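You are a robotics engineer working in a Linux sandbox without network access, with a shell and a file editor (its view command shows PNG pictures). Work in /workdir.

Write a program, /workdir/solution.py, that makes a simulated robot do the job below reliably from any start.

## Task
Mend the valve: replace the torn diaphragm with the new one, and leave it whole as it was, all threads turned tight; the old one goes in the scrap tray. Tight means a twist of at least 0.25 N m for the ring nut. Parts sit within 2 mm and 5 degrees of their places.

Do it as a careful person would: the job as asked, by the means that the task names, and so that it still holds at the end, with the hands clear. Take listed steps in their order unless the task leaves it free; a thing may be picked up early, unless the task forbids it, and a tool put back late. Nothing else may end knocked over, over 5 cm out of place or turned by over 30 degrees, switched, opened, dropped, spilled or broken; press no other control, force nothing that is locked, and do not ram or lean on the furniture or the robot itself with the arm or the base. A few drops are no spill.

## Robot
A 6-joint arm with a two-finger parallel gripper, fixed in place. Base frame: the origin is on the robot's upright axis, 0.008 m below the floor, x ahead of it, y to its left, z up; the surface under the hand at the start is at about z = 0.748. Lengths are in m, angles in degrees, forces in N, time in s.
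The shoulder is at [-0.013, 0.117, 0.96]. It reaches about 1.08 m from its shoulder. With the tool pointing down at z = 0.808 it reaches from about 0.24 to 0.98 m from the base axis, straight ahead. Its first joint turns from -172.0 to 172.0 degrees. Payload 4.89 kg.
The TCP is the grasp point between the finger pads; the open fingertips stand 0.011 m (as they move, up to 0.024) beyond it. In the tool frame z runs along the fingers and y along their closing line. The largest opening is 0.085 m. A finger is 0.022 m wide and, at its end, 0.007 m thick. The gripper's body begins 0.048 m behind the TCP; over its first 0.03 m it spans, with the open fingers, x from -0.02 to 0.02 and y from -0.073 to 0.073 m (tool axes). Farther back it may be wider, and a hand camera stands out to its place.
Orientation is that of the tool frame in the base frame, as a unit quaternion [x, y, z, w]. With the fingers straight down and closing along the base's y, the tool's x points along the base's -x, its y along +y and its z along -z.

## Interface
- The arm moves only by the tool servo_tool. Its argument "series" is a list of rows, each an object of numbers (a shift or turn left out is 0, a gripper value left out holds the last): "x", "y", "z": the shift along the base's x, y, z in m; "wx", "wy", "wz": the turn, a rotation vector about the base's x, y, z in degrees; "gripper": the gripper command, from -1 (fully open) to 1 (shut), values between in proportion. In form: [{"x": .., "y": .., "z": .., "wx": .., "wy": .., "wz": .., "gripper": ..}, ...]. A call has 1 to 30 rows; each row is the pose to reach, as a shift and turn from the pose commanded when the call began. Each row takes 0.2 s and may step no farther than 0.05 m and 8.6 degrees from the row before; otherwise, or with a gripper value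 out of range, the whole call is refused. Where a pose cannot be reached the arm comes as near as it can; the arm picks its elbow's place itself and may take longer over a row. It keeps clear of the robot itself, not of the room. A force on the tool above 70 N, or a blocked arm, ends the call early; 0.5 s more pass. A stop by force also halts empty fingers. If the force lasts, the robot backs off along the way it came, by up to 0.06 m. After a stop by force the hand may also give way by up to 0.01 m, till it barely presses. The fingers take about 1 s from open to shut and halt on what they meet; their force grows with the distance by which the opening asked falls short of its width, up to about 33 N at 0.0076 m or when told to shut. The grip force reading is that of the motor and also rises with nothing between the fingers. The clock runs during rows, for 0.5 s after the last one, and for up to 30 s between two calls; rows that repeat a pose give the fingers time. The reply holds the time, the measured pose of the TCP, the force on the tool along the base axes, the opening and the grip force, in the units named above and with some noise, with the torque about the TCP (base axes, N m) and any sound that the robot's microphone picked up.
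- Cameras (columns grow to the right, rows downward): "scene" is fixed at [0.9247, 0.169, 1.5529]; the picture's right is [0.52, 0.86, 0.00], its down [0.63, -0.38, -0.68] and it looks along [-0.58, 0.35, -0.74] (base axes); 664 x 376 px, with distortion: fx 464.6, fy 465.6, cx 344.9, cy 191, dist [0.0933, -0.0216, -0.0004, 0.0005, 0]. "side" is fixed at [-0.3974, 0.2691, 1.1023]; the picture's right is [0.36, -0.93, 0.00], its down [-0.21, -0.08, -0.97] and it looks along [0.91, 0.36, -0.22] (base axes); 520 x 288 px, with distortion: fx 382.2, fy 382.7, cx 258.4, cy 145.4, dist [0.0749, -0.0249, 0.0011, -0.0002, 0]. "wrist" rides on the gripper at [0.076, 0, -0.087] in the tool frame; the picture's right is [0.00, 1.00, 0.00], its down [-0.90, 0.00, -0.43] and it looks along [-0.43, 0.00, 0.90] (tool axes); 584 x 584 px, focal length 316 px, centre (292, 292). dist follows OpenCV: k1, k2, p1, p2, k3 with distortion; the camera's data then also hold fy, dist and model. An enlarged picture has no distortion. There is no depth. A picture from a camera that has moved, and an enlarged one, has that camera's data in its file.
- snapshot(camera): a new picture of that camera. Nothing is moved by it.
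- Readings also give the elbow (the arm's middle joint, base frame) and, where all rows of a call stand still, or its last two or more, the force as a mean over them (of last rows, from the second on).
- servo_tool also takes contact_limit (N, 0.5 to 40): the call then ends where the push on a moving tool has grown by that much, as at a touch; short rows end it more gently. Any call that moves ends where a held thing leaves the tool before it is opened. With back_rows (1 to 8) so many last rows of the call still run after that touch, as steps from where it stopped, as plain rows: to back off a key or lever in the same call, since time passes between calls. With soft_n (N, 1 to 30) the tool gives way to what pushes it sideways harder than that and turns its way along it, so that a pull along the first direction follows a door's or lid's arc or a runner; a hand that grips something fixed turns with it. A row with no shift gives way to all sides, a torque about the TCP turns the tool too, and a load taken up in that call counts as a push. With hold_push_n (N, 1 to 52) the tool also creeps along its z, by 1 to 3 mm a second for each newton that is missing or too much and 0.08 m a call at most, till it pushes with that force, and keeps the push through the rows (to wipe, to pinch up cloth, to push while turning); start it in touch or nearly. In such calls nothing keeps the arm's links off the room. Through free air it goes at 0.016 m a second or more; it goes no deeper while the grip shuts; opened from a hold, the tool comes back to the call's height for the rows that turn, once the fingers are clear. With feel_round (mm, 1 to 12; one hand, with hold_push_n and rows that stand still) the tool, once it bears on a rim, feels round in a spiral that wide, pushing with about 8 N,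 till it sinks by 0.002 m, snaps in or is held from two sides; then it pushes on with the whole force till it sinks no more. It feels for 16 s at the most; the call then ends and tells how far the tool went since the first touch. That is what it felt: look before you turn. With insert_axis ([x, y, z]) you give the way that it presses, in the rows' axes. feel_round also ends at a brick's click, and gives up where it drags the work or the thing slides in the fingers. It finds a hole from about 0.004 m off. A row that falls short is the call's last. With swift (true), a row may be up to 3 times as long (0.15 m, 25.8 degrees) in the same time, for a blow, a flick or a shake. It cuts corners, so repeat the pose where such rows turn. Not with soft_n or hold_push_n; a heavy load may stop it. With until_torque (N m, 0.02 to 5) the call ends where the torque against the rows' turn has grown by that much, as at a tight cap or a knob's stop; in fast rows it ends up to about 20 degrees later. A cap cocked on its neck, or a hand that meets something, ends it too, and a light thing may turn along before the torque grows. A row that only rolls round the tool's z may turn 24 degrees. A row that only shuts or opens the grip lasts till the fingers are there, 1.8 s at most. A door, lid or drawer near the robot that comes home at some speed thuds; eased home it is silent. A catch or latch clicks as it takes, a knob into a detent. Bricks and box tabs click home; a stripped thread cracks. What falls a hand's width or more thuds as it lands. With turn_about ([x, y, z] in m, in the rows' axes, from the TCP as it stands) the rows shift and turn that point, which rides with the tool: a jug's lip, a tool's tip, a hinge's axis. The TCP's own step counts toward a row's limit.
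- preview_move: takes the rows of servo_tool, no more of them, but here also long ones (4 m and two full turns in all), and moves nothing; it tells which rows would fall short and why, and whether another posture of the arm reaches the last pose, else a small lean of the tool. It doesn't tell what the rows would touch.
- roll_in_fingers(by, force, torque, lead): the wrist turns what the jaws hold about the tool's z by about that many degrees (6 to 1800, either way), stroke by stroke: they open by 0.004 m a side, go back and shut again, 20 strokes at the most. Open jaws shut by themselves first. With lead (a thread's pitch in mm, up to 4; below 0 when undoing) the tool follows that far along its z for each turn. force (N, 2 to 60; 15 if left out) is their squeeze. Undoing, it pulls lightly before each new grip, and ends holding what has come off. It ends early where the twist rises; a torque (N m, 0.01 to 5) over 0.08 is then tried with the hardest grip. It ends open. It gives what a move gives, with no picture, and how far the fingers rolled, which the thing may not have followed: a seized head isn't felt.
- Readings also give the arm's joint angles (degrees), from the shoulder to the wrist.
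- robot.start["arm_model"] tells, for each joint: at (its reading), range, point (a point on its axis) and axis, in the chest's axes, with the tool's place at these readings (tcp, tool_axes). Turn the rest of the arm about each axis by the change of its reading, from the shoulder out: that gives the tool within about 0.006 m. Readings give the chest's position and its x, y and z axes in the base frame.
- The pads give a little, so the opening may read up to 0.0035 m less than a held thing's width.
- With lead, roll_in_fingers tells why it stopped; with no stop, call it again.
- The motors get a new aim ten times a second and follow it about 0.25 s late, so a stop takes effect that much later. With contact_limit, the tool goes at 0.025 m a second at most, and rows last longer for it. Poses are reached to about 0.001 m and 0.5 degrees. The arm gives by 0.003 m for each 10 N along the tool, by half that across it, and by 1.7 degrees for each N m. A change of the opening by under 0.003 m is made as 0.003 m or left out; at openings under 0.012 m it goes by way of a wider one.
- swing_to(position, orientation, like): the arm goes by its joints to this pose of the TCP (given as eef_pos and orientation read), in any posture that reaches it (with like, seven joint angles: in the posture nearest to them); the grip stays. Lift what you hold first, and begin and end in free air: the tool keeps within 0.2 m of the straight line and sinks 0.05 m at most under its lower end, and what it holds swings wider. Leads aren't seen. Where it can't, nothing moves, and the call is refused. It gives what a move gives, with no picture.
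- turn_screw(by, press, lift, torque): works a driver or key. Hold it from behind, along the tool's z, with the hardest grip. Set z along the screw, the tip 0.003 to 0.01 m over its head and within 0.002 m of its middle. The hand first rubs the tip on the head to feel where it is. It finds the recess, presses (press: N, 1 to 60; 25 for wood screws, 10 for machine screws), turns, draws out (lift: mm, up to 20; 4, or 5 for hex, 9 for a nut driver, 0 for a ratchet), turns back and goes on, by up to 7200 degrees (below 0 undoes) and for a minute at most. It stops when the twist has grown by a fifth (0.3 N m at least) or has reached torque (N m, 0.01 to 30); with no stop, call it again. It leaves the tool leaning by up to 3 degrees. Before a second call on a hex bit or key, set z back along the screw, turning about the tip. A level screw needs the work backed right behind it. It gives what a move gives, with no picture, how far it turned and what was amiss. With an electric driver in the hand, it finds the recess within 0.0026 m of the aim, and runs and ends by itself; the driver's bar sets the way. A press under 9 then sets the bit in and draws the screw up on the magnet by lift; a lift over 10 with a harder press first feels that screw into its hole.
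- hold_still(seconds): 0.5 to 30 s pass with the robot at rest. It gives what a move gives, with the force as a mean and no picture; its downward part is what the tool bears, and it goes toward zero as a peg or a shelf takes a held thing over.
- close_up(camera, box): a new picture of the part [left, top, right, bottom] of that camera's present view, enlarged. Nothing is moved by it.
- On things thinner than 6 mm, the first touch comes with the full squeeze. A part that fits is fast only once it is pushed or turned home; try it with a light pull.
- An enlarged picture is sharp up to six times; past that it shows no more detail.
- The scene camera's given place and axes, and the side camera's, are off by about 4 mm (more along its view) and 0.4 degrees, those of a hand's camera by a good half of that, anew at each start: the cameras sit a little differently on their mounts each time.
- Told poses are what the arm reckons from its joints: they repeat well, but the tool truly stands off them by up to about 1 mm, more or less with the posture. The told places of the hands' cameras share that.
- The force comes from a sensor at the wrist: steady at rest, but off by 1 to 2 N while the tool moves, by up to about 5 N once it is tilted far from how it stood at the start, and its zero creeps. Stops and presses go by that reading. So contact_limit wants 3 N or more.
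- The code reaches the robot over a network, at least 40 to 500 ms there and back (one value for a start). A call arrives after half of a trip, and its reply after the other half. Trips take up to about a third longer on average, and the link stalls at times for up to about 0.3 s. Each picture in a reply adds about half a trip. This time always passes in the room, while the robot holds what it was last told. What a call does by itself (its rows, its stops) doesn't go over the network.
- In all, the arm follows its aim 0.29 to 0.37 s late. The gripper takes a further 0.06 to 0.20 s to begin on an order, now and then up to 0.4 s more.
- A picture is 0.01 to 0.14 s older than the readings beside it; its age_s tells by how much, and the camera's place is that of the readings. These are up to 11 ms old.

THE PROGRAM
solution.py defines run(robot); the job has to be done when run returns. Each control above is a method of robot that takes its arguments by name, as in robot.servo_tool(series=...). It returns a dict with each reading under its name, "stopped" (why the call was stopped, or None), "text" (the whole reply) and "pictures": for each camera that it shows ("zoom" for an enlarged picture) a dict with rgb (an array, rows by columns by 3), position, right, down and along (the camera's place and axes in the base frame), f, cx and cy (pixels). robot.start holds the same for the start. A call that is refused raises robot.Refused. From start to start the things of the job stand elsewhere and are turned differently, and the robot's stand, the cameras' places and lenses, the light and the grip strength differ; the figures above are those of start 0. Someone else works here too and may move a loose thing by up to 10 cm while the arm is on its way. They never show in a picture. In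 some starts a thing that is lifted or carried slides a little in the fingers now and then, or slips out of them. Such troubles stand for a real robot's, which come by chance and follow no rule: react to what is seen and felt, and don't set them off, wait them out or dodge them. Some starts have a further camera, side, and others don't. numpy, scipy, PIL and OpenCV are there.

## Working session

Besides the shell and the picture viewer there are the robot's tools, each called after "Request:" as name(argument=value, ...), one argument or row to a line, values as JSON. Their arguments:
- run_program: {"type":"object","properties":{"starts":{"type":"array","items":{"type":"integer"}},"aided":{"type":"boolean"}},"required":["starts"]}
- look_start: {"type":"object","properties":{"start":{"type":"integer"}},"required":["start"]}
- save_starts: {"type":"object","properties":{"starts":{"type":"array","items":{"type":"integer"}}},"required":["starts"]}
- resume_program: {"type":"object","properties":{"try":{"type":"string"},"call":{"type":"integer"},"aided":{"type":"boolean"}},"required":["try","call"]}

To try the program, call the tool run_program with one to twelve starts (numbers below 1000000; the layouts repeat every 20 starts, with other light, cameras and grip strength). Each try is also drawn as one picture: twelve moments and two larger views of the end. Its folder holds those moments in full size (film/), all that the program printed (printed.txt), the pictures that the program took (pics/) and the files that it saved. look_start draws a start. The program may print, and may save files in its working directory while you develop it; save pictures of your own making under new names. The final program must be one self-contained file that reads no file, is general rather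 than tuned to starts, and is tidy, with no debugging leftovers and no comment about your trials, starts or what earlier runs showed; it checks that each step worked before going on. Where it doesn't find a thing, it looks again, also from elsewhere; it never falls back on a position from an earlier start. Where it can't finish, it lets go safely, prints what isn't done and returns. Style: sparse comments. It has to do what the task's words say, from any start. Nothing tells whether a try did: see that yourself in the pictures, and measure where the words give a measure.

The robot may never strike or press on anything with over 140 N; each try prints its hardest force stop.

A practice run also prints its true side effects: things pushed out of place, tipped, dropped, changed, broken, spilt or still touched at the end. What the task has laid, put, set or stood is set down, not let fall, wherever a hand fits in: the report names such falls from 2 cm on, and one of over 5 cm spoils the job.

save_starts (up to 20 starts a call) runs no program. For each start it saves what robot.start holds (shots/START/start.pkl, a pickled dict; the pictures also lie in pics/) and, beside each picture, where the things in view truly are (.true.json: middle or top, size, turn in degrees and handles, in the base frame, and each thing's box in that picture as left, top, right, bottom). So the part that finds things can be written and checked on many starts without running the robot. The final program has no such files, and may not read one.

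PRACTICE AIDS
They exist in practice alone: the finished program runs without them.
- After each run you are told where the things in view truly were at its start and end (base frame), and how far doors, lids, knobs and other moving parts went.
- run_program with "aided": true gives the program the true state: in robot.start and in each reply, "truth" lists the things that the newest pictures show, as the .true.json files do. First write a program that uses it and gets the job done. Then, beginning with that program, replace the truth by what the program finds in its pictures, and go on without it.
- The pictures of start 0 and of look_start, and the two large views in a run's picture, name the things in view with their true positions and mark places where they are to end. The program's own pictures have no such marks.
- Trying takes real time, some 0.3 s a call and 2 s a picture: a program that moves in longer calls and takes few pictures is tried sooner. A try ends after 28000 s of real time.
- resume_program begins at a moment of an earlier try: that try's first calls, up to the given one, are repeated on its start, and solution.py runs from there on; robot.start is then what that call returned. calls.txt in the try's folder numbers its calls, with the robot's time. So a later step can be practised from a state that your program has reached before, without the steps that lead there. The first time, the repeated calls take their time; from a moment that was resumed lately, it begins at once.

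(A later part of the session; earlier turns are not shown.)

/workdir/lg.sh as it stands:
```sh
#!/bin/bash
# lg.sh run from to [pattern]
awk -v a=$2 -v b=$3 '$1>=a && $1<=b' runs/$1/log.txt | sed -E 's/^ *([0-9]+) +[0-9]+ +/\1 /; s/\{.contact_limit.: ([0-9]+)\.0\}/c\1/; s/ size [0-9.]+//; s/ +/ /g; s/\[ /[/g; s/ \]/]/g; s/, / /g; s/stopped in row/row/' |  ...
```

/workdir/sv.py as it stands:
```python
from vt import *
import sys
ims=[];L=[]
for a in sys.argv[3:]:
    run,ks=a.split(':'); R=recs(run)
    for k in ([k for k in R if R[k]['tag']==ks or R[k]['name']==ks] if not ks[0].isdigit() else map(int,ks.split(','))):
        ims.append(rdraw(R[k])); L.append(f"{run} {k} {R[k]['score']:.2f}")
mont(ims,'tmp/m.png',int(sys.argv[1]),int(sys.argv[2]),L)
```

Request:
run_program(
  starts=[26,28,30,31,32,33,34,35,36,37,38,39],
  aided=true,
)

```text
start 26: the program ran to its end; ended at 702 s after 326 calls; force stops 0; side effects: none; picture: runs/017_start26/film.png
truly, at the start (base frame, m): diaphragm middle [0.573, 0.47, 0.745], turned -41.0 degrees; valve bonnet middle [0.395, 0.564, 0.836], turned 6.0 degrees; ring nut middle [0.395, 0.564, 0.811], turned 6.0 degrees; scrap tray top [0.174, 0.56, 0.744], turned 6.0 degrees; canning lid middle [-0.309, 0.602, 0.942], turned 86.0 degrees; new plum jam jar middle [-0.309, 0.602, 0.887], turned 86.0 degrees; jar sealer head middle [-0.369, 0.33, 1.03], slid to 0.0003 (shut 0.0, open 0.038); canning lid middle [-0.319, 0.701, 0.942], turned 86.0 degrees; jar sealer pump middle [-0.414, 0.449, 0.996], slid to -0.0 (shut 0.0, open 0.043); new apple sauce jar middle [-0.319, 0.701, 0.887], turned 86.0 degrees; jar sealer middle [-0.384, 0.377, 0.969], turned 96.0 degrees; scrap tray middle [0.174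, 0.56, 0.75], turned 6.0 degrees; empty can middle [-0.319, 0.787, 0.895], turned 106.0 degrees
truly, at the end (base frame, m): diaphragm middle [0.395, 0.564, 0.813], turned -27.0 degrees; valve bonnet middle [0.395, 0.564, 0.836], turned 8.0 degrees; ring nut middle [0.395, 0.564, 0.811], turned -121.0 degrees; torn diaphragm middle [0.174, 0.561, 0.758], turned 25.0 degrees; scrap tray top [0.174, 0.56, 0.744], turned 6.0 degrees; scrap tray middle [0.174, 0.56, 0.75], turned 6.0 degrees; sprinkler valve body middle [0.395, 0.564, 0.775], turned 6.0 degrees; valve repair board middle [0.391, 0.603, 0.735], turned 6.0 degrees; valve leaflet middle [0.348, 0.9, 0.863], turned 5.0 degrees
truly, parts that move: jar sealer head slides from 0 (shut) to 38 (open) mm: 0.3 at the start, 0.3 to 0.3 on the way, 0.3 at the end; jar sealer pump slides from 0 (shut) to 43 (open) mm: -0 at the start, -0 to -0 on the way, -0 at the end
drop ('spring+', 0.5)
! 399 the spring is not in the fingers
The valve is mended and the torn diaphragm is in the scrap tray.

start 28: the program ran to its end; ended at 1845 s after 846 calls; force stops 0; side effects: none; picture: runs/017_start28/film.png
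truly, at the start (base frame, m): diaphragm middle [0.766, 0.555, 0.77], turned -127.0 degrees; valve bonnet middle [0.592, 0.529, 0.849], turned 1.0 degrees; ring nut middle [0.592, 0.529, 0.825], turned 1.0 degrees; scrap tray top [0.376, 0.546, 0.761], turned 1.0 degrees; sprinkler valve body middle [0.592, 0.529, 0.79], turned 1.0 degrees; scrap tray middle [0.376, 0.546, 0.767], turned 1.0 degrees; valve repair board middle [0.592, 0.566, 0.752], turned 1.0 degrees
truly, at the end (base frame, m): diaphragm middle [0.592, 0.529, 0.827], turned -122.0 degrees; valve bonnet middle [0.592, 0.529, 0.849], turned 1.0 degrees; ring nut middle [0.594, 0.419, 0.757], turned -160.0 degrees; torn diaphragm middle [0.378, 0.546, 0.774], turned 14.0 degrees; scrap tray top [0.377, 0.546, 0.761], turned 1.0 degrees; sprinkler valve body middle [0.592, 0.529, 0.79], turned 1.0 degrees; valve repair board middle [0.592, 0.566, 0.752], turned 1.0 degrees; scrap tray middle [0.377, 0.546, 0.767], turned 1.0 degrees
drop ('nut-', 0.3)
! 159 the ring nut is not in the fingers
! 641 the ring nut does not go in
! 801 the ring nut does not go in
! 945 the ring nut does not go in
! 1096 the ring nut does not go in
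! 1258 the ring nut does not go in
! 1414 the ring nut does not go in
! 1525 the ring nut does not go in
! 1671 the ring nut does not go in
! 1813 the ring nut does not go in
! 1838 the ring nut is not as it should be
Stopped: the ring nut is not as it should be. Not done: screw the ring nut tight; check the scrap tray.

start 30: the program ran to its end; ended at 773 s after 349 calls; force stops 0; side effects: none; picture: runs/017_start30/film.png
truly, at the start (base frame, m): diaphragm middle [0.584, 0.482, 0.76], turned -129.0 degrees; valve bonnet middle [0.424, 0.498, 0.845], turned 2.0 degrees; ring nut middle [0.424, 0.498, 0.819], turned 2.0 degrees; scrap tray top [0.208, 0.51, 0.749], turned 2.0 degrees; sprinkler valve body middle [0.424, 0.498, 0.781], turned 2.0 degrees; valve repair board middle [0.423, 0.535, 0.74], turned 2.0 degrees; scrap tray middle [0.208, 0.51, 0.754], turned 2.0 degrees
truly, at the end (base frame, m): diaphragm middle [0.425, 0.498, 0.821], turned -120.0 degrees; valve bonnet middle [0.425, 0.498, 0.845], turned 4.0 degrees; ring nut middle [0.425, 0.498, 0.819], turned -108.0 degrees; torn diaphragm middle [0.209, 0.519, 0.764], turned 21.0 degrees; scrap tray top [0.208, 0.51, 0.749], turned 2.0 degrees; scrap tray middle [0.208, 0.51, 0.754], turned 2.0 degrees; sprinkler valve body middle [0.425, 0.498, 0.781], turned 1.0 degrees; valve repair board middle [0.424, 0.535, 0.74], turned 2.0 degrees; valve leaflet middle [0.325, 0.864, 0.868], turned 9.0 degrees
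drop ('spring-', 0.2)
! 269 the spring is not in the fingers
The valve is mended and the torn diaphragm is in the scrap tray.

start 31: the program ran to its end; ended at 940 s after 350 calls; force stops 0; side effects: none; picture: runs/017_start31/film.png
truly, at the start (base frame, m): diaphragm middle [0.847, 0.624, 0.762], turned -146.0 degrees; valve bonnet middle [0.573, 0.596, 0.846], turned -2.0 degrees; ring nut middle [0.573, 0.596, 0.82], turned -2.0 degrees; scrap tray top [0.358, 0.624, 0.751], turned -2.0 degrees; scrap tray middle [0.358, 0.624, 0.757], turned -2.0 degrees; sprinkler valve body middle [0.573, 0.596, 0.783], turned -2.0 degrees; valve repair board middle [0.574, 0.635, 0.743], turned -2.0 degrees
truly, at the end (base frame, m): diaphragm middle [0.573, 0.597, 0.822], turned -147.0 degrees; valve bonnet middle [0.573, 0.597, 0.846], turned 0.0 degrees; ring nut middle [0.573, 0.597, 0.82], turned -119.0 degrees; torn diaphragm middle [0.359, 0.625, 0.766], turned 12.0 degrees; scrap tray top [0.359, 0.625, 0.751], turned -2.0 degrees; scrap tray middle [0.359, 0.625, 0.757], turned -2.0 degrees; sprinkler valve body middle [0.573, 0.597, 0.783], turned -3.0 degrees; valve repair board middle [0.574, 0.635, 0.743], turned -2.0 degrees; valve leaflet middle [0.517, 0.894, 0.871], turned 2.0 degrees
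drop ('spring+', 0.1)
! 537 the spring is not in the fingers
The valve is mended and the torn diaphragm is in the scrap tray.

start 32: the program ran to its end; ended at 1010 s after 408 calls; force stops 0; side effects: none; picture: runs/017_start32/film.png
truly, at the start (base frame, m): diaphragm middle [0.721, 0.409, 0.756], turned -153.0 degrees; valve bonnet middle [0.46, 0.472, 0.839], turned -2.0 degrees; ring nut middle [0.46, 0.472, 0.814], turned -2.0 degrees; scrap tray top [0.262, 0.5, 0.746], turned -2.0 degrees; sprinkler valve body middle [0.46, 0.472, 0.777], turned -2.0 degrees
truly, at the end (base frame, m): diaphragm middle [0.46, 0.472, 0.816], turned -136.0 degrees; valve bonnet middle [0.46, 0.471, 0.839], turned 1.0 degrees; ring nut middle [0.46, 0.472, 0.814], turned 160.0 degrees; torn diaphragm middle [0.262, 0.507, 0.76], turned 16.0 degrees; scrap tray top [0.262, 0.5, 0.746], turned -2.0 degrees; scrap tray middle [0.262, 0.5, 0.752], turned -2.0 degrees; sprinkler valve body middle [0.46, 0.472, 0.777], turned -2.0 degrees; valve repair board middle [0.461, 0.512, 0.737], turned -2.0 degrees; valve leaflet middle [0.448, 0.821, 0.866], turned 13.0 degrees
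drop ('spring-', 0.35)
! 275 the spring is not in the fingers
drop ('nut+', 0.62)
! 703 the ring nut is not in the fingers
The valve is mended and the torn diaphragm is in the scrap tray.

start 33: the program ran to its end; ended at 945 s after 444 calls; force stops 0; side effects: none; picture: runs/017_start33/film.png
truly, at the start (base frame, m): diaphragm middle [0.821, 0.725, 0.755], turned 161.0 degrees; valve bonnet middle [0.555, 0.71, 0.832], turned 5.0 degrees; ring nut middle [0.555, 0.71, 0.808], turned 5.0 degrees; scrap tray top [0.36, 0.714, 0.745], turned 5.0 degrees
truly, at the end (base frame, m): diaphragm middle [0.556, 0.71, 0.81], turned 166.0 degrees; valve bonnet middle [0.556, 0.711, 0.832], turned 4.0 degrees; ring nut middle [0.556, 0.711, 0.808], turned 32.0 degrees; torn diaphragm middle [0.36, 0.714, 0.759], turned 17.0 degrees; scrap tray top [0.361, 0.714, 0.745], turned 5.0 degrees; scrap tray middle [0.361, 0.714, 0.751], turned 5.0 degrees; sprinkler valve body middle [0.556, 0.711, 0.774], turned 3.0 degrees; valve repair board middle [0.552, 0.751, 0.737], turned 5.0 degrees; valve leaflet middle [0.473, 1.066, 0.865], turned -11.0 degrees
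drop ('nut-', 0.35)
! 192 the ring nut is not in the fingers
drop ('spring+', 0.62)
! 532 the spring is not in the fingers
The valve is mended and the torn diaphragm is in the scrap tray.

start 34: the program ran to its end; ended at 1586 s after 453 calls; force stops 0; side effects: none; picture: runs/017_start34/film.png
truly, at the start (base frame, m): diaphragm middle [0.74, 0.513, 0.76], turned 51.0 degrees; valve bonnet middle [0.519, 0.539, 0.839], turned 1.0 degrees; ring nut middle [0.519, 0.539, 0.814], turned 1.0 degrees; scrap tray top [0.312, 0.555, 0.75], turned 1.0 degrees; scrap tray middle [0.312, 0.555, 0.756], turned 1.0 degrees; sprinkler valve body middle [0.519, 0.539, 0.78], turned 1.0 degrees
truly, at the end (base frame, m): diaphragm middle [0.518, 0.539, 0.816], turned 62.0 degrees; valve spring middle [0.613, 0.426, 0.746], turned 29.0 degrees; valve bonnet middle [0.337, 0.453, 0.754], turned -59.0 degrees; ring nut middle [0.521, 0.423, 0.746], turned -129.0 degrees; torn diaphragm middle [0.311, 0.556, 0.764], turned 15.0 degrees; scrap tray top [0.312, 0.555, 0.75], turned 1.0 degrees; scrap tray middle [0.312, 0.555, 0.756], turned 1.0 degrees; jar sealer head middle [-0.264, 0.377, 1.035], slid to 0.0003 (shut 0.0, open 0.038)
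truly, parts that move: jar sealer head slides from 0 (shut) to 38 (open) mm: 0.3 at the start, 0.3 to 0.3 on the way, 0.3 at the end; jar sealer pump slides from 0 (shut) to 43 (open) mm: -0 at the start, -0 to -0 on the way, -0 at the end
drop ('bonnet-', 0.3)
! 234 the bonnet is not in the fingers
drop ('spring+', 0.7)
! 478 the spring is not in the fingers
! 1573 the spring was not found
Stopped: the spring was not found. Not done: put in the spring; put on the bonnet; screw the ring nut tight; check the scrap tray.

start 35: the program ran to its end; ended at 566 s after 251 calls; force stops 0; side effects: none; picture: runs/017_start35/film.png
truly, at the start (base frame, m): diaphragm middle [0.684, 0.583, 0.757], turned -126.0 degrees; valve bonnet middle [0.488, 0.641, 0.844], turned 3.0 degrees; ring nut middle [0.488, 0.641, 0.818], turned 3.0 degrees; scrap tray top [0.27, 0.649, 0.75], turned 3.0 degrees
truly, at the end (base frame, m): diaphragm middle [0.54, 0.562, 0.748], turned -142.0 degrees; valve spring middle [0.668, 0.536, 0.748], turned -8.0 degrees; valve bonnet middle [0.384, 0.523, 0.77], turned 7.0 degrees; ring nut middle [0.468, 0.446, 0.747], turned -132.0 degrees; torn diaphragm middle [0.269, 0.651, 0.764], turned 4.0 degrees; scrap tray top [0.27, 0.649, 0.75], turned 3.0 degrees; sprinkler valve body middle [0.488, 0.641, 0.781], turned 3.0 degrees; valve repair board middle [0.486, 0.679, 0.741], turned 3.0 degrees; scrap tray middle [0.27, 0.649, 0.756], turned 3.0 degrees
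drop ('torn-', 0.25)
! 290 the torn diaphragm is not in the fingers
drop ('new+', 0.85)
! 394 the new diaphragm is not in the fingers
! 414 the fingers cannot get at the new diaphragm
! 486 the fingers cannot get at the new diaphragm
! 497 the fingers cannot get at the new diaphragm
! 507 the fingers cannot get at the new diaphragm
! 518 the fingers cannot get at the new diaphragm
! 528 the fingers cannot get at the new diaphragm
! 539 the fingers cannot get at the new diaphragm
! 549 the fingers cannot get at the new diaphragm
! 560 the new diaphragm is not as it should be
Stopped: the new diaphragm is not as it should be. Not done: put in the new diaphragm; put in the spring; put on the bonnet; screw the ring nut tight; check the scrap tray.

start 36: the program ran to its end; ended at 996 s after 411 calls; force stops 0; side effects: none; picture: runs/017_start36/film.png
truly, at the start (base frame, m): diaphragm middle [0.744, 0.714, 0.763], turned -82.0 degrees; valve bonnet middle [0.494, 0.641, 0.843], turned 4.0 degrees; ring nut middle [0.494, 0.641, 0.818], turned 4.0 degrees; scrap tray top [0.285, 0.649, 0.753], turned 4.0 degrees; canning lid middle [-0.207, 0.713, 0.948], turned 84.0 degrees; new plum jam jar middle [-0.207, 0.713, 0.895], turned 84.0 degrees; canning lid middle [-0.214, 0.812, 0.948], turned 84.0 degrees; jar sealer head middle [-0.281, 0.448, 1.024], slid to 0.0002 (shut 0.0, open 0.036); jar sealer pump middle [-0.317, 0.559, 0.993], slid to -0.0 (shut 0.0, open 0.04); new apple sauce jar middle [-0.214, 0.812, 0.895], turned 84.0 degrees; jar sealer middle [-0.293, 0.491, 0.968], turned 94.0 degrees; empty can middle [-0.21, 0.898, 0.902], turned 104.0 degrees; scrap tray middle [0.285, 0.649, 0.759], turned 4.0 degrees; empty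 can middle [-0.214, 0.973, 0.902], turned 64.0 degrees
truly, at the end (base frame, m): diaphragm middle [0.493, 0.642, 0.82], turned -61.0 degrees; valve bonnet middle [0.494, 0.642, 0.843], turned -3.0 degrees; ring nut middle [0.494, 0.641, 0.818], turned -66.0 degrees; torn diaphragm middle [0.285, 0.649, 0.767], turned 18.0 degrees; scrap tray top [0.285, 0.649, 0.753], turned 4.0 degrees; scrap tray middle [0.285, 0.649, 0.759], turned 4.0 degrees; sprinkler valve body middle [0.494, 0.641, 0.783], turned 3.0 degrees; valve repair board middle [0.491, 0.684, 0.744], turned 4.0 degrees
truly, parts that move: jar sealer head slides from 0 (shut) to 36 (open) mm: 0.2 at the start, 0.2 to 0.2 on the way, 0.2 at the end; jar sealer pump slides from 0 (shut) to 40 (open) mm: -0 at the start, -0 to -0 on the way, -0 at the end
drop ('spring-', 0.8)
! 312 the spring is not in the fingers
drop ('bonnet+', 0.7)
! 577 the bonnet is not in the fingers
The valve is mended and the torn diaphragm is in the scrap tray.

start 37: the program ran to its end; ended at 1239 s after 369 calls; force stops 0; side effects: none; picture: runs/017_start37/film.png
truly, at the start (base frame, m): diaphragm middle [0.742, 0.576, 0.756], turned 135.0 degrees; valve bonnet middle [0.584, 0.606, 0.835], turned 2.0 degrees; ring nut middle [0.584, 0.606, 0.811], turned 2.0 degrees; scrap tray top [0.363, 0.617, 0.746], turned 2.0 degrees; canning lid middle [-0.115, 0.694, 0.948], turned 82.0 degrees; new plum jam jar middle [-0.115, 0.694, 0.891], turned 82.0 degrees; jar sealer head middle [-0.195, 0.431, 1.022], slid to 0.0002 (shut 0.0, open 0.036); jar sealer pump middle [-0.229, 0.546, 0.991], slid to -0.0 (shut 0.0, open 0.041); canning lid middle [-0.118, 0.794, 0.948], turned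 82.0 degrees; new apple sauce jar middle [-0.118, 0.794, 0.891], turned 82.0 degrees; jar sealer middle [-0.207, 0.476, 0.964], turned 92.0 degrees; empty can middle [-0.111, 0.88, 0.895], turned 102.0 degrees; scrap tray middle [0.363, 0.617, 0.751], turned 2.0 degrees
truly, at the end (base frame, m): diaphragm middle [0.742, 0.576, 0.756], turned 135.0 degrees; valve bonnet middle [0.584, 0.607, 0.835], turned 2.0 degrees; ring nut middle [0.582, 0.593, 0.849], turned -178.0 degrees; scrap tray top [0.363, 0.617, 0.746], turned 2.0 degrees
truly, parts that move: jar sealer head slides from 0 (shut) to 36 (open) mm: 0.2 at the start, 0.2 to 0.2 on the way, 0.2 at the end; jar sealer pump slides from 0 (shut) to 41 (open) mm: -0 at the start, -0 to -0 on the way, -0 at the end
drop ('nut-', 0.25)
! 147 the ring nut is not in the fingers
! 1233 the ring nut was not found
Stopped: the ring nut was not found. Not done: take off the ring nut; take off the bonnet; take out the spring; put the torn diaphragm in the scrap tray; put in the new diaphragm; put in the spring; put on the bonnet; screw the ring nut tight; check the scrap tray.

start 38: the program ran to its end; ended at 1022 s after 435 calls; force stops 0; side effects: none; picture: runs/017_start38/film.png
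truly, at the start (base frame, m): diaphragm middle [0.687, 0.568, 0.76], turned -107.0 degrees; valve bonnet middle [0.447, 0.574, 0.842], turned 2.0 degrees; ring nut middle [0.447, 0.574, 0.817], turned 2.0 degrees; scrap tray top [0.234, 0.589, 0.75], turned 2.0 degrees; sprinkler valve body middle [0.447, 0.574, 0.781], turned 2.0 degrees; scrap tray middle [0.234, 0.589, 0.755], turned 2.0 degrees; valve repair board middle [0.446, 0.616, 0.741], turned 2.0 degrees
truly, at the end (base frame, m): diaphragm middle [0.447, 0.575, 0.819], turned -78.0 degrees; valve bonnet middle [0.447, 0.575, 0.842], turned 6.0 degrees; ring nut middle [0.447, 0.575, 0.817], turned -106.0 degrees; torn diaphragm middle [0.234, 0.59, 0.764], turned 18.0 degrees; scrap tray top [0.234, 0.589, 0.75], turned 2.0 degrees; scrap tray middle [0.234, 0.589, 0.755], turned 2.0 degrees; sprinkler valve body middle [0.447, 0.575, 0.781], turned 1.0 degrees; valve repair board middle [0.446, 0.617, 0.741], turned 2.0 degrees; valve leaflet middle [0.482, 0.894, 0.869], turned -9.0 degrees
drop ('new+', 0.78)
! 385 the new diaphragm is not in the fingers
drop ('spring+', 0.8)
! 499 the spring is not in the fingers
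drop ('nut+', 0.82)
! 723 the ring nut is not in the fingers
The valve is mended and the torn diaphragm is in the scrap tray.

start 39: the program ran to its end; ended at 882 s after 373 calls; force stops 0; side effects: none; picture: runs/017_start39/film.png
truly, at the start (base frame, m): diaphragm middle [0.785, 0.491, 0.765], turned 146.0 degrees; valve bonnet middle [0.614, 0.546, 0.849], turned -5.0 degrees; ring nut middle [0.614, 0.546, 0.823], turned -5.0 degrees; scrap tray top [0.397, 0.586, 0.754], turned -5.0 degrees; canning lid middle [-0.068, 0.722, 0.956], turned 75.0 degrees; new plum jam jar middle [-0.068, 0.722, 0.899], turned 75.0 degrees; canning lid middle [-0.06, 0.822, 0.956], turned 75.0 degrees; jar sealer head middle [-0.182, 0.473, 1.023], slid to 0.0002 (shut 0.0, open 0.035); jar sealer pump middle [-0.201, 0.587, 0.993], slid to -0.0 (shut 0.0, open 0.039); new apple sauce jar middle [-0.06, 0.822, 0.899], turned 75.0 degrees; jar sealer middle [-0.187, 0.517, 0.968], turned 85.0 degrees; empty can middle [-0.042, 0.906, 0.904], turned 95.0 degrees; scrap tray middle [0.397, 0.586, 0.76], turned -5.0 degrees
truly, at the end (base frame, m): diaphragm middle [0.614, 0.546, 0.826], turned 156.0 degrees; valve bonnet middle [0.614, 0.546, 0.849], turned -1.0 degrees; ring nut middle [0.614, 0.546, 0.823], turned -94.0 degrees; torn diaphragm middle [0.398, 0.589, 0.769], turned 14.0 degrees; scrap tray top [0.397, 0.586, 0.754], turned -5.0 degrees; scrap tray middle [0.397, 0.586, 0.76], turned -5.0 degrees; sprinkler valve body middle [0.614, 0.546, 0.786], turned -5.0 degrees; valve repair board middle [0.617, 0.586, 0.745], turned -5.0 degrees; valve leaflet middle [0.552, 0.869, 0.873], turned -4.0 degrees
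truly, parts that move: jar sealer head slides from 0 (shut) to 35 (open) mm: 0.2 at the start, 0.2 to 0.2 on the way, 0.2 at the end; jar sealer pump slides from 0 (shut) to 39 (open) mm: -0 at the start, -0 to -0 on the way, -0 at the end
drop ('bonnet-', 0.1)
! 233 the bonnet is not in the fingers
drop ('spring-', 0.28)
! 317 the spring is not in the fingers
drop ('torn-', 0.15)
! 368 the torn diaphragm is not in the fingers
The valve is mended and the torn diaphragm is in the scrap tray.
```

```bash
cd /workdir; ./lg.sh 017_start28 505 665 '\*|!|TOUCH' 150 | head -30; echo; ./lg.sh 017_start35 394 414 '\*|!' 150; echo; ./lg.sh 017_start37 147 200 '\*|!' 150 | head -5; echo; ./lg.sh 017_start34 478 1600 '\*' 150 | grep -v old | head -14
```

```text
508 * 61 fit valve bonnet 1 score 0.77 at [-0.62 -0.21 0.2] tilt 0.1 err [0.28 0.79 -0.53] 0 
512 * 62 fit valve bonnet 2 score 0.74 at [-0.6 -0.32 -0.2] tilt 0.1 err [0.37 0.7 -0.93] 0 
520 * 63 fit ring nut 1 score 0.56 at [-28.31 -125.69 -69.82] tilt 0.8 err [-0.25 0.29 -0.05] 180 
524 * 64 fit ring nut 2 score 0.55 at [-28.21 -125.69 -69.82] tilt 0.3 err [-0.22 0.34 -0.05] 180 
528 * 65 fit valve bonnet 1 score 0.75 at [-0.78 -0.43 0.18] tilt 0.1 err [0.12 0.58 -0.55] 0 
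532 * 66 fit valve bonnet 2 score 0.70 at [-0.57 -0.55 -0.17] tilt 0.0 err [0.38 0.49 -0.9] 0 
536 * 67 fit ring nut 1 score 0.56 at [-27.94 -125.87 -69.78] tilt 0.8 err [0.13 0.16 -0.01] 180 
540 * 68 fit ring nut 2 score 0.54 at [-28.04 -125.82 -69.64] tilt 0.8 err [0.04 0.23 0.12] 180 
553 * 69 hand ring nut 1 score 0.50 at [-0.7 -0.2 77.44] tilt 0.1 err [0.23 -0.14 -0.79] 180 
553 * in hand True [-0.13 -0.4 24.91] [-0.64 0.02] -> [0.19 -0.17 25.23] [0.09 0.08] err [0.22 -0.14 -0.79] 180
569 . 250 servo 19 c4 [0.5922 0.5288 0.8526] j6 0.1 F [-0.4 -0.3 0.7] Tz 0.03 w 0.0573 21.1 row 9: TOUCH 
573 * 70 hand ring nut 1 score 0.35 at [1.81 1.37 70.57] tilt 12.1 err [0.09 0.28 -7.88] 180 
573 * in hand True [0.19 -0.17 25.23] [0.09 0.08] -> [0.27 -0.01 25.11] [0.13 0.11] err [-0.25 -0.06 0.02] 180
581 . 255 servo 19 c4 [0.5915 0.529 0.8525] j6 0.2 F [-0.8 -0.3 1.0] Tz 0.03 w 0.0573 21.6 row 9: TOUCH 
585 * 71 hand ring nut 1 score 0.38 at [3.93 2.51 69.19] tilt 19.7 err [1.2 0.74 -9.61] 180 
585 * in hand True [0.27 -0.01 25.11] [0.13 0.11] -> [0.1 -0.12 25.02] [0.12 0.1] err [-0.24 -0.25 -0.18] 180
594 . 260 servo 19 c4 [0.5932 0.5291 0.8524] j6 0.0 F [-0.5 -0.2 0.8] Tz 0.03 w 0.0573 22.0 row 8: TOUCH 
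598 * 72 hand ring nut 1 score 0.37 at [6.34 4.36 67.02] tilt 23.2 err [2.18 2.23 -11.99] 180 
598 * in hand True [0.1 -0.12 25.02] [0.12 0.1] -> [0.11 -0.01 25.19] [0.17 0.11] err [-0.34 -0.11 -0.25] 180
613 . 270 servo 19 c4 [0.5909 0.5288 0.8526] j6 0.3 F [-0.3 -0.8 0.9] Tz 0.0 w 0.0573 21.4 row 8: TOUCH 
617 * 73 hand ring nut 1 score 0.37 at [3.13 2.48 69.4] tilt 22.8 err [1.97 1.45 -9.59] 180 
617 * in hand True [0.11 -0.01 25.19] [0.17 0.11] -> [0.08 -0.37 24.98] [0.38 0.07] err [0.35 0.41 0.06] 180
625 . 275 servo 19 c4 [0.5917 0.5305 0.8523] j6 0.1 F [-1.4 -0.1 1.4] Tz 0.02 w 0.0573 21.4 row 9: TOUCH 
630 * 74 hand ring nut 1 score 0.35 at [0.69 2.63 71.13] tilt 11.5 err [0.08 0.55 -7.3] 180 
630 * in hand True [0.08 -0.37 24.98] [0.38 0.07] -> [0.17 0.01 25.26] [0.35 0.12] err [0.05 0.35 -0.02] 180
638 . 280 servo 19 c4 [0.5921 0.5276 0.8523] j6 0.1 F [-0.8 -0.5 1.1] Tz 0.01 w 0.0573 21.7 row 9: TOUCH 
642 !! lower_in Setback('the ring nut does not go in')
648 * 75 hand ring nut 1 score 0.39 at [6.89 -106.75 -7.12] tilt 23.5 err [1.56 1.31 -9.15] 180 
648 * in hand True [0.17 0.01 25.26] [0.35 0.12] -> [0.11 -0.13 24.84] [0.43 0.09] err [-0.17 -0.15 -0.3] 180
656 . 287 servo 20 c4 [0.594 0.4191 0.7727] j6 -14.0 F [-0.7 -0.4 0.9] Tz 0.03 w 0.0573 21.2 row 8: TOUCH 

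394 !! lower_in Setback('the new diaphragm is not in the fingers')
400 * 51 fit diaphragm 1 score 0.28 at [-11.39 0.54 22.42] tilt 1.5 err [-63.32 79.29 99.16] 119 
409 * 52 fit diaphragm 1 score 0.80 at [59.19 -89.19 -55.7] tilt 119.6 err [0.18 0.18 -0.46] 119 
414 * 53 fit diaphragm 2 score 0.65 at [59.5 -88.95 -55.61] tilt 119.4 err [0.53 0.46 -0.32] 119 
414 !! plan_grasp Crowded('the fingers cannot get at the new diaphragm')

148 !! set_down Setback('the ring nut is not in the fingers')
157 * 16 fit ring nut 1 score 0.19 at [-7.05 -16.2 73.68] tilt 3.8 err [-5.53 -3.9 37.1] 64 
160 * 17 fit ring nut 1 score 0.19 at [4.88 -9.61 -3.76] tilt 3.8 err [6.79 3.44 -40.34] 64 
163 * 18 fit ring nut 1 score 0.25 at [10.58 -1.49 1.12] tilt 47.9 err [6.3 7.6 -38.65] 64 
170 * 19 fit ring nut 1 score 0.34 at [30.36 -23.9 -26.62] tilt 90.8 err [32.2 -21.24 -73.09] 64 

486 * 50 fit valve spring 1 score 0.13 at [24.19 -19.16 44.26] tilt 3.1 err [-70.48 93.96 116.16] 90 
502 * 54 fit valve spring 1 score 0.00 at [15.3 9.29 -51.42] tilt 0.0 err [-79.12 122.95 20.49] 90 
507 * 55 fit valve spring 1 score 0.14 at [84.79 -100.08 -62.73] tilt 89.9 err [-9.52 2.74 -1.64] 90 
517 * 57 fit valve spring 1 score 0.08 at [68.99 -40.62 -40.48] tilt 90.8 err [-14.61 72.68 20.44] 90 
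532 * 60 fit valve spring 1 score 0.29 at [90.01 -103.72 -64.33] tilt 90.0 err [0.87 0.48 -3.26] 90 
859 * 114 fit valve spring 1 score 0.13 at [27.43 -25.05 38.2] tilt 2.4 err [-67.39 88.85 110.1] 90 
877 * 117 fit valve spring 1 score 0.22 at [59.2 11.23 -29.16] tilt 154.6 err [-30.63 125.56 22.12] 90 
888 * 118 fit valve spring 1 score 0.19 at [84.77 -121.82 -59.26] tilt 103.3 err [-9.32 2.38 -0.67] 90 
910 * 120 fit valve spring 1 score 0.13 at [73.15 -45.55 -39.35] tilt 166.9 err [-19.77 66.18 11.17] 90 
944 * 123 fit valve spring 1 score 0.30 at [100.29 -122.26 -60.65] tilt 91.4 err [0.19 0.63 0.15] 90 
```

```bash
cd /workdir && ./lg.sh 017_start28 159 230 '\*|!' 150 | head -8; python sv.py 4 320 017_start28:63,64 017_start35:52,53 017_start37:18 017_start34:55,60,123
```

```text
159 !! set_down Setback('the ring nut is not in the fingers')
168 * 17 fit ring nut 1 score 0.14 at [-11.42 -42.91 74.53] tilt 1.4 err [16.51 82.75 144.3] 180 
173 * 18 fit ring nut 1 score 0.20 at [3.73 -10.86 -6.36] tilt 4.2 err [30.96 115.39 63.38] 180 
175 * 19 fit ring nut 1 score 0.18 at [-2.31 -11.26 1.7] tilt 26.6 err [27.14 118.62 70.45] 180 
182 * 20 fit ring nut 1 score 0.26 at [43.45 -16.24 -48.1] tilt 12.6 err [69.39 110.54 21.43] 180 
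188 * 21 fit ring nut 1 score 0.55 at [-27.75 -125.63 -70.21] tilt 0.5 err [0.05 0.18 -0.45] 180 
195 * 22 fit ring nut 2 score 0.52 at [-28.01 -125.49 -69.59] tilt 0.5 err [-0.13 0.32 0.18] 180 
203 * 23 fit valve bonnet 1 score 0.76 at [0.09 0.46 0.16] tilt 0.1 err [-0.12 0.3 -0.57] 0 
```

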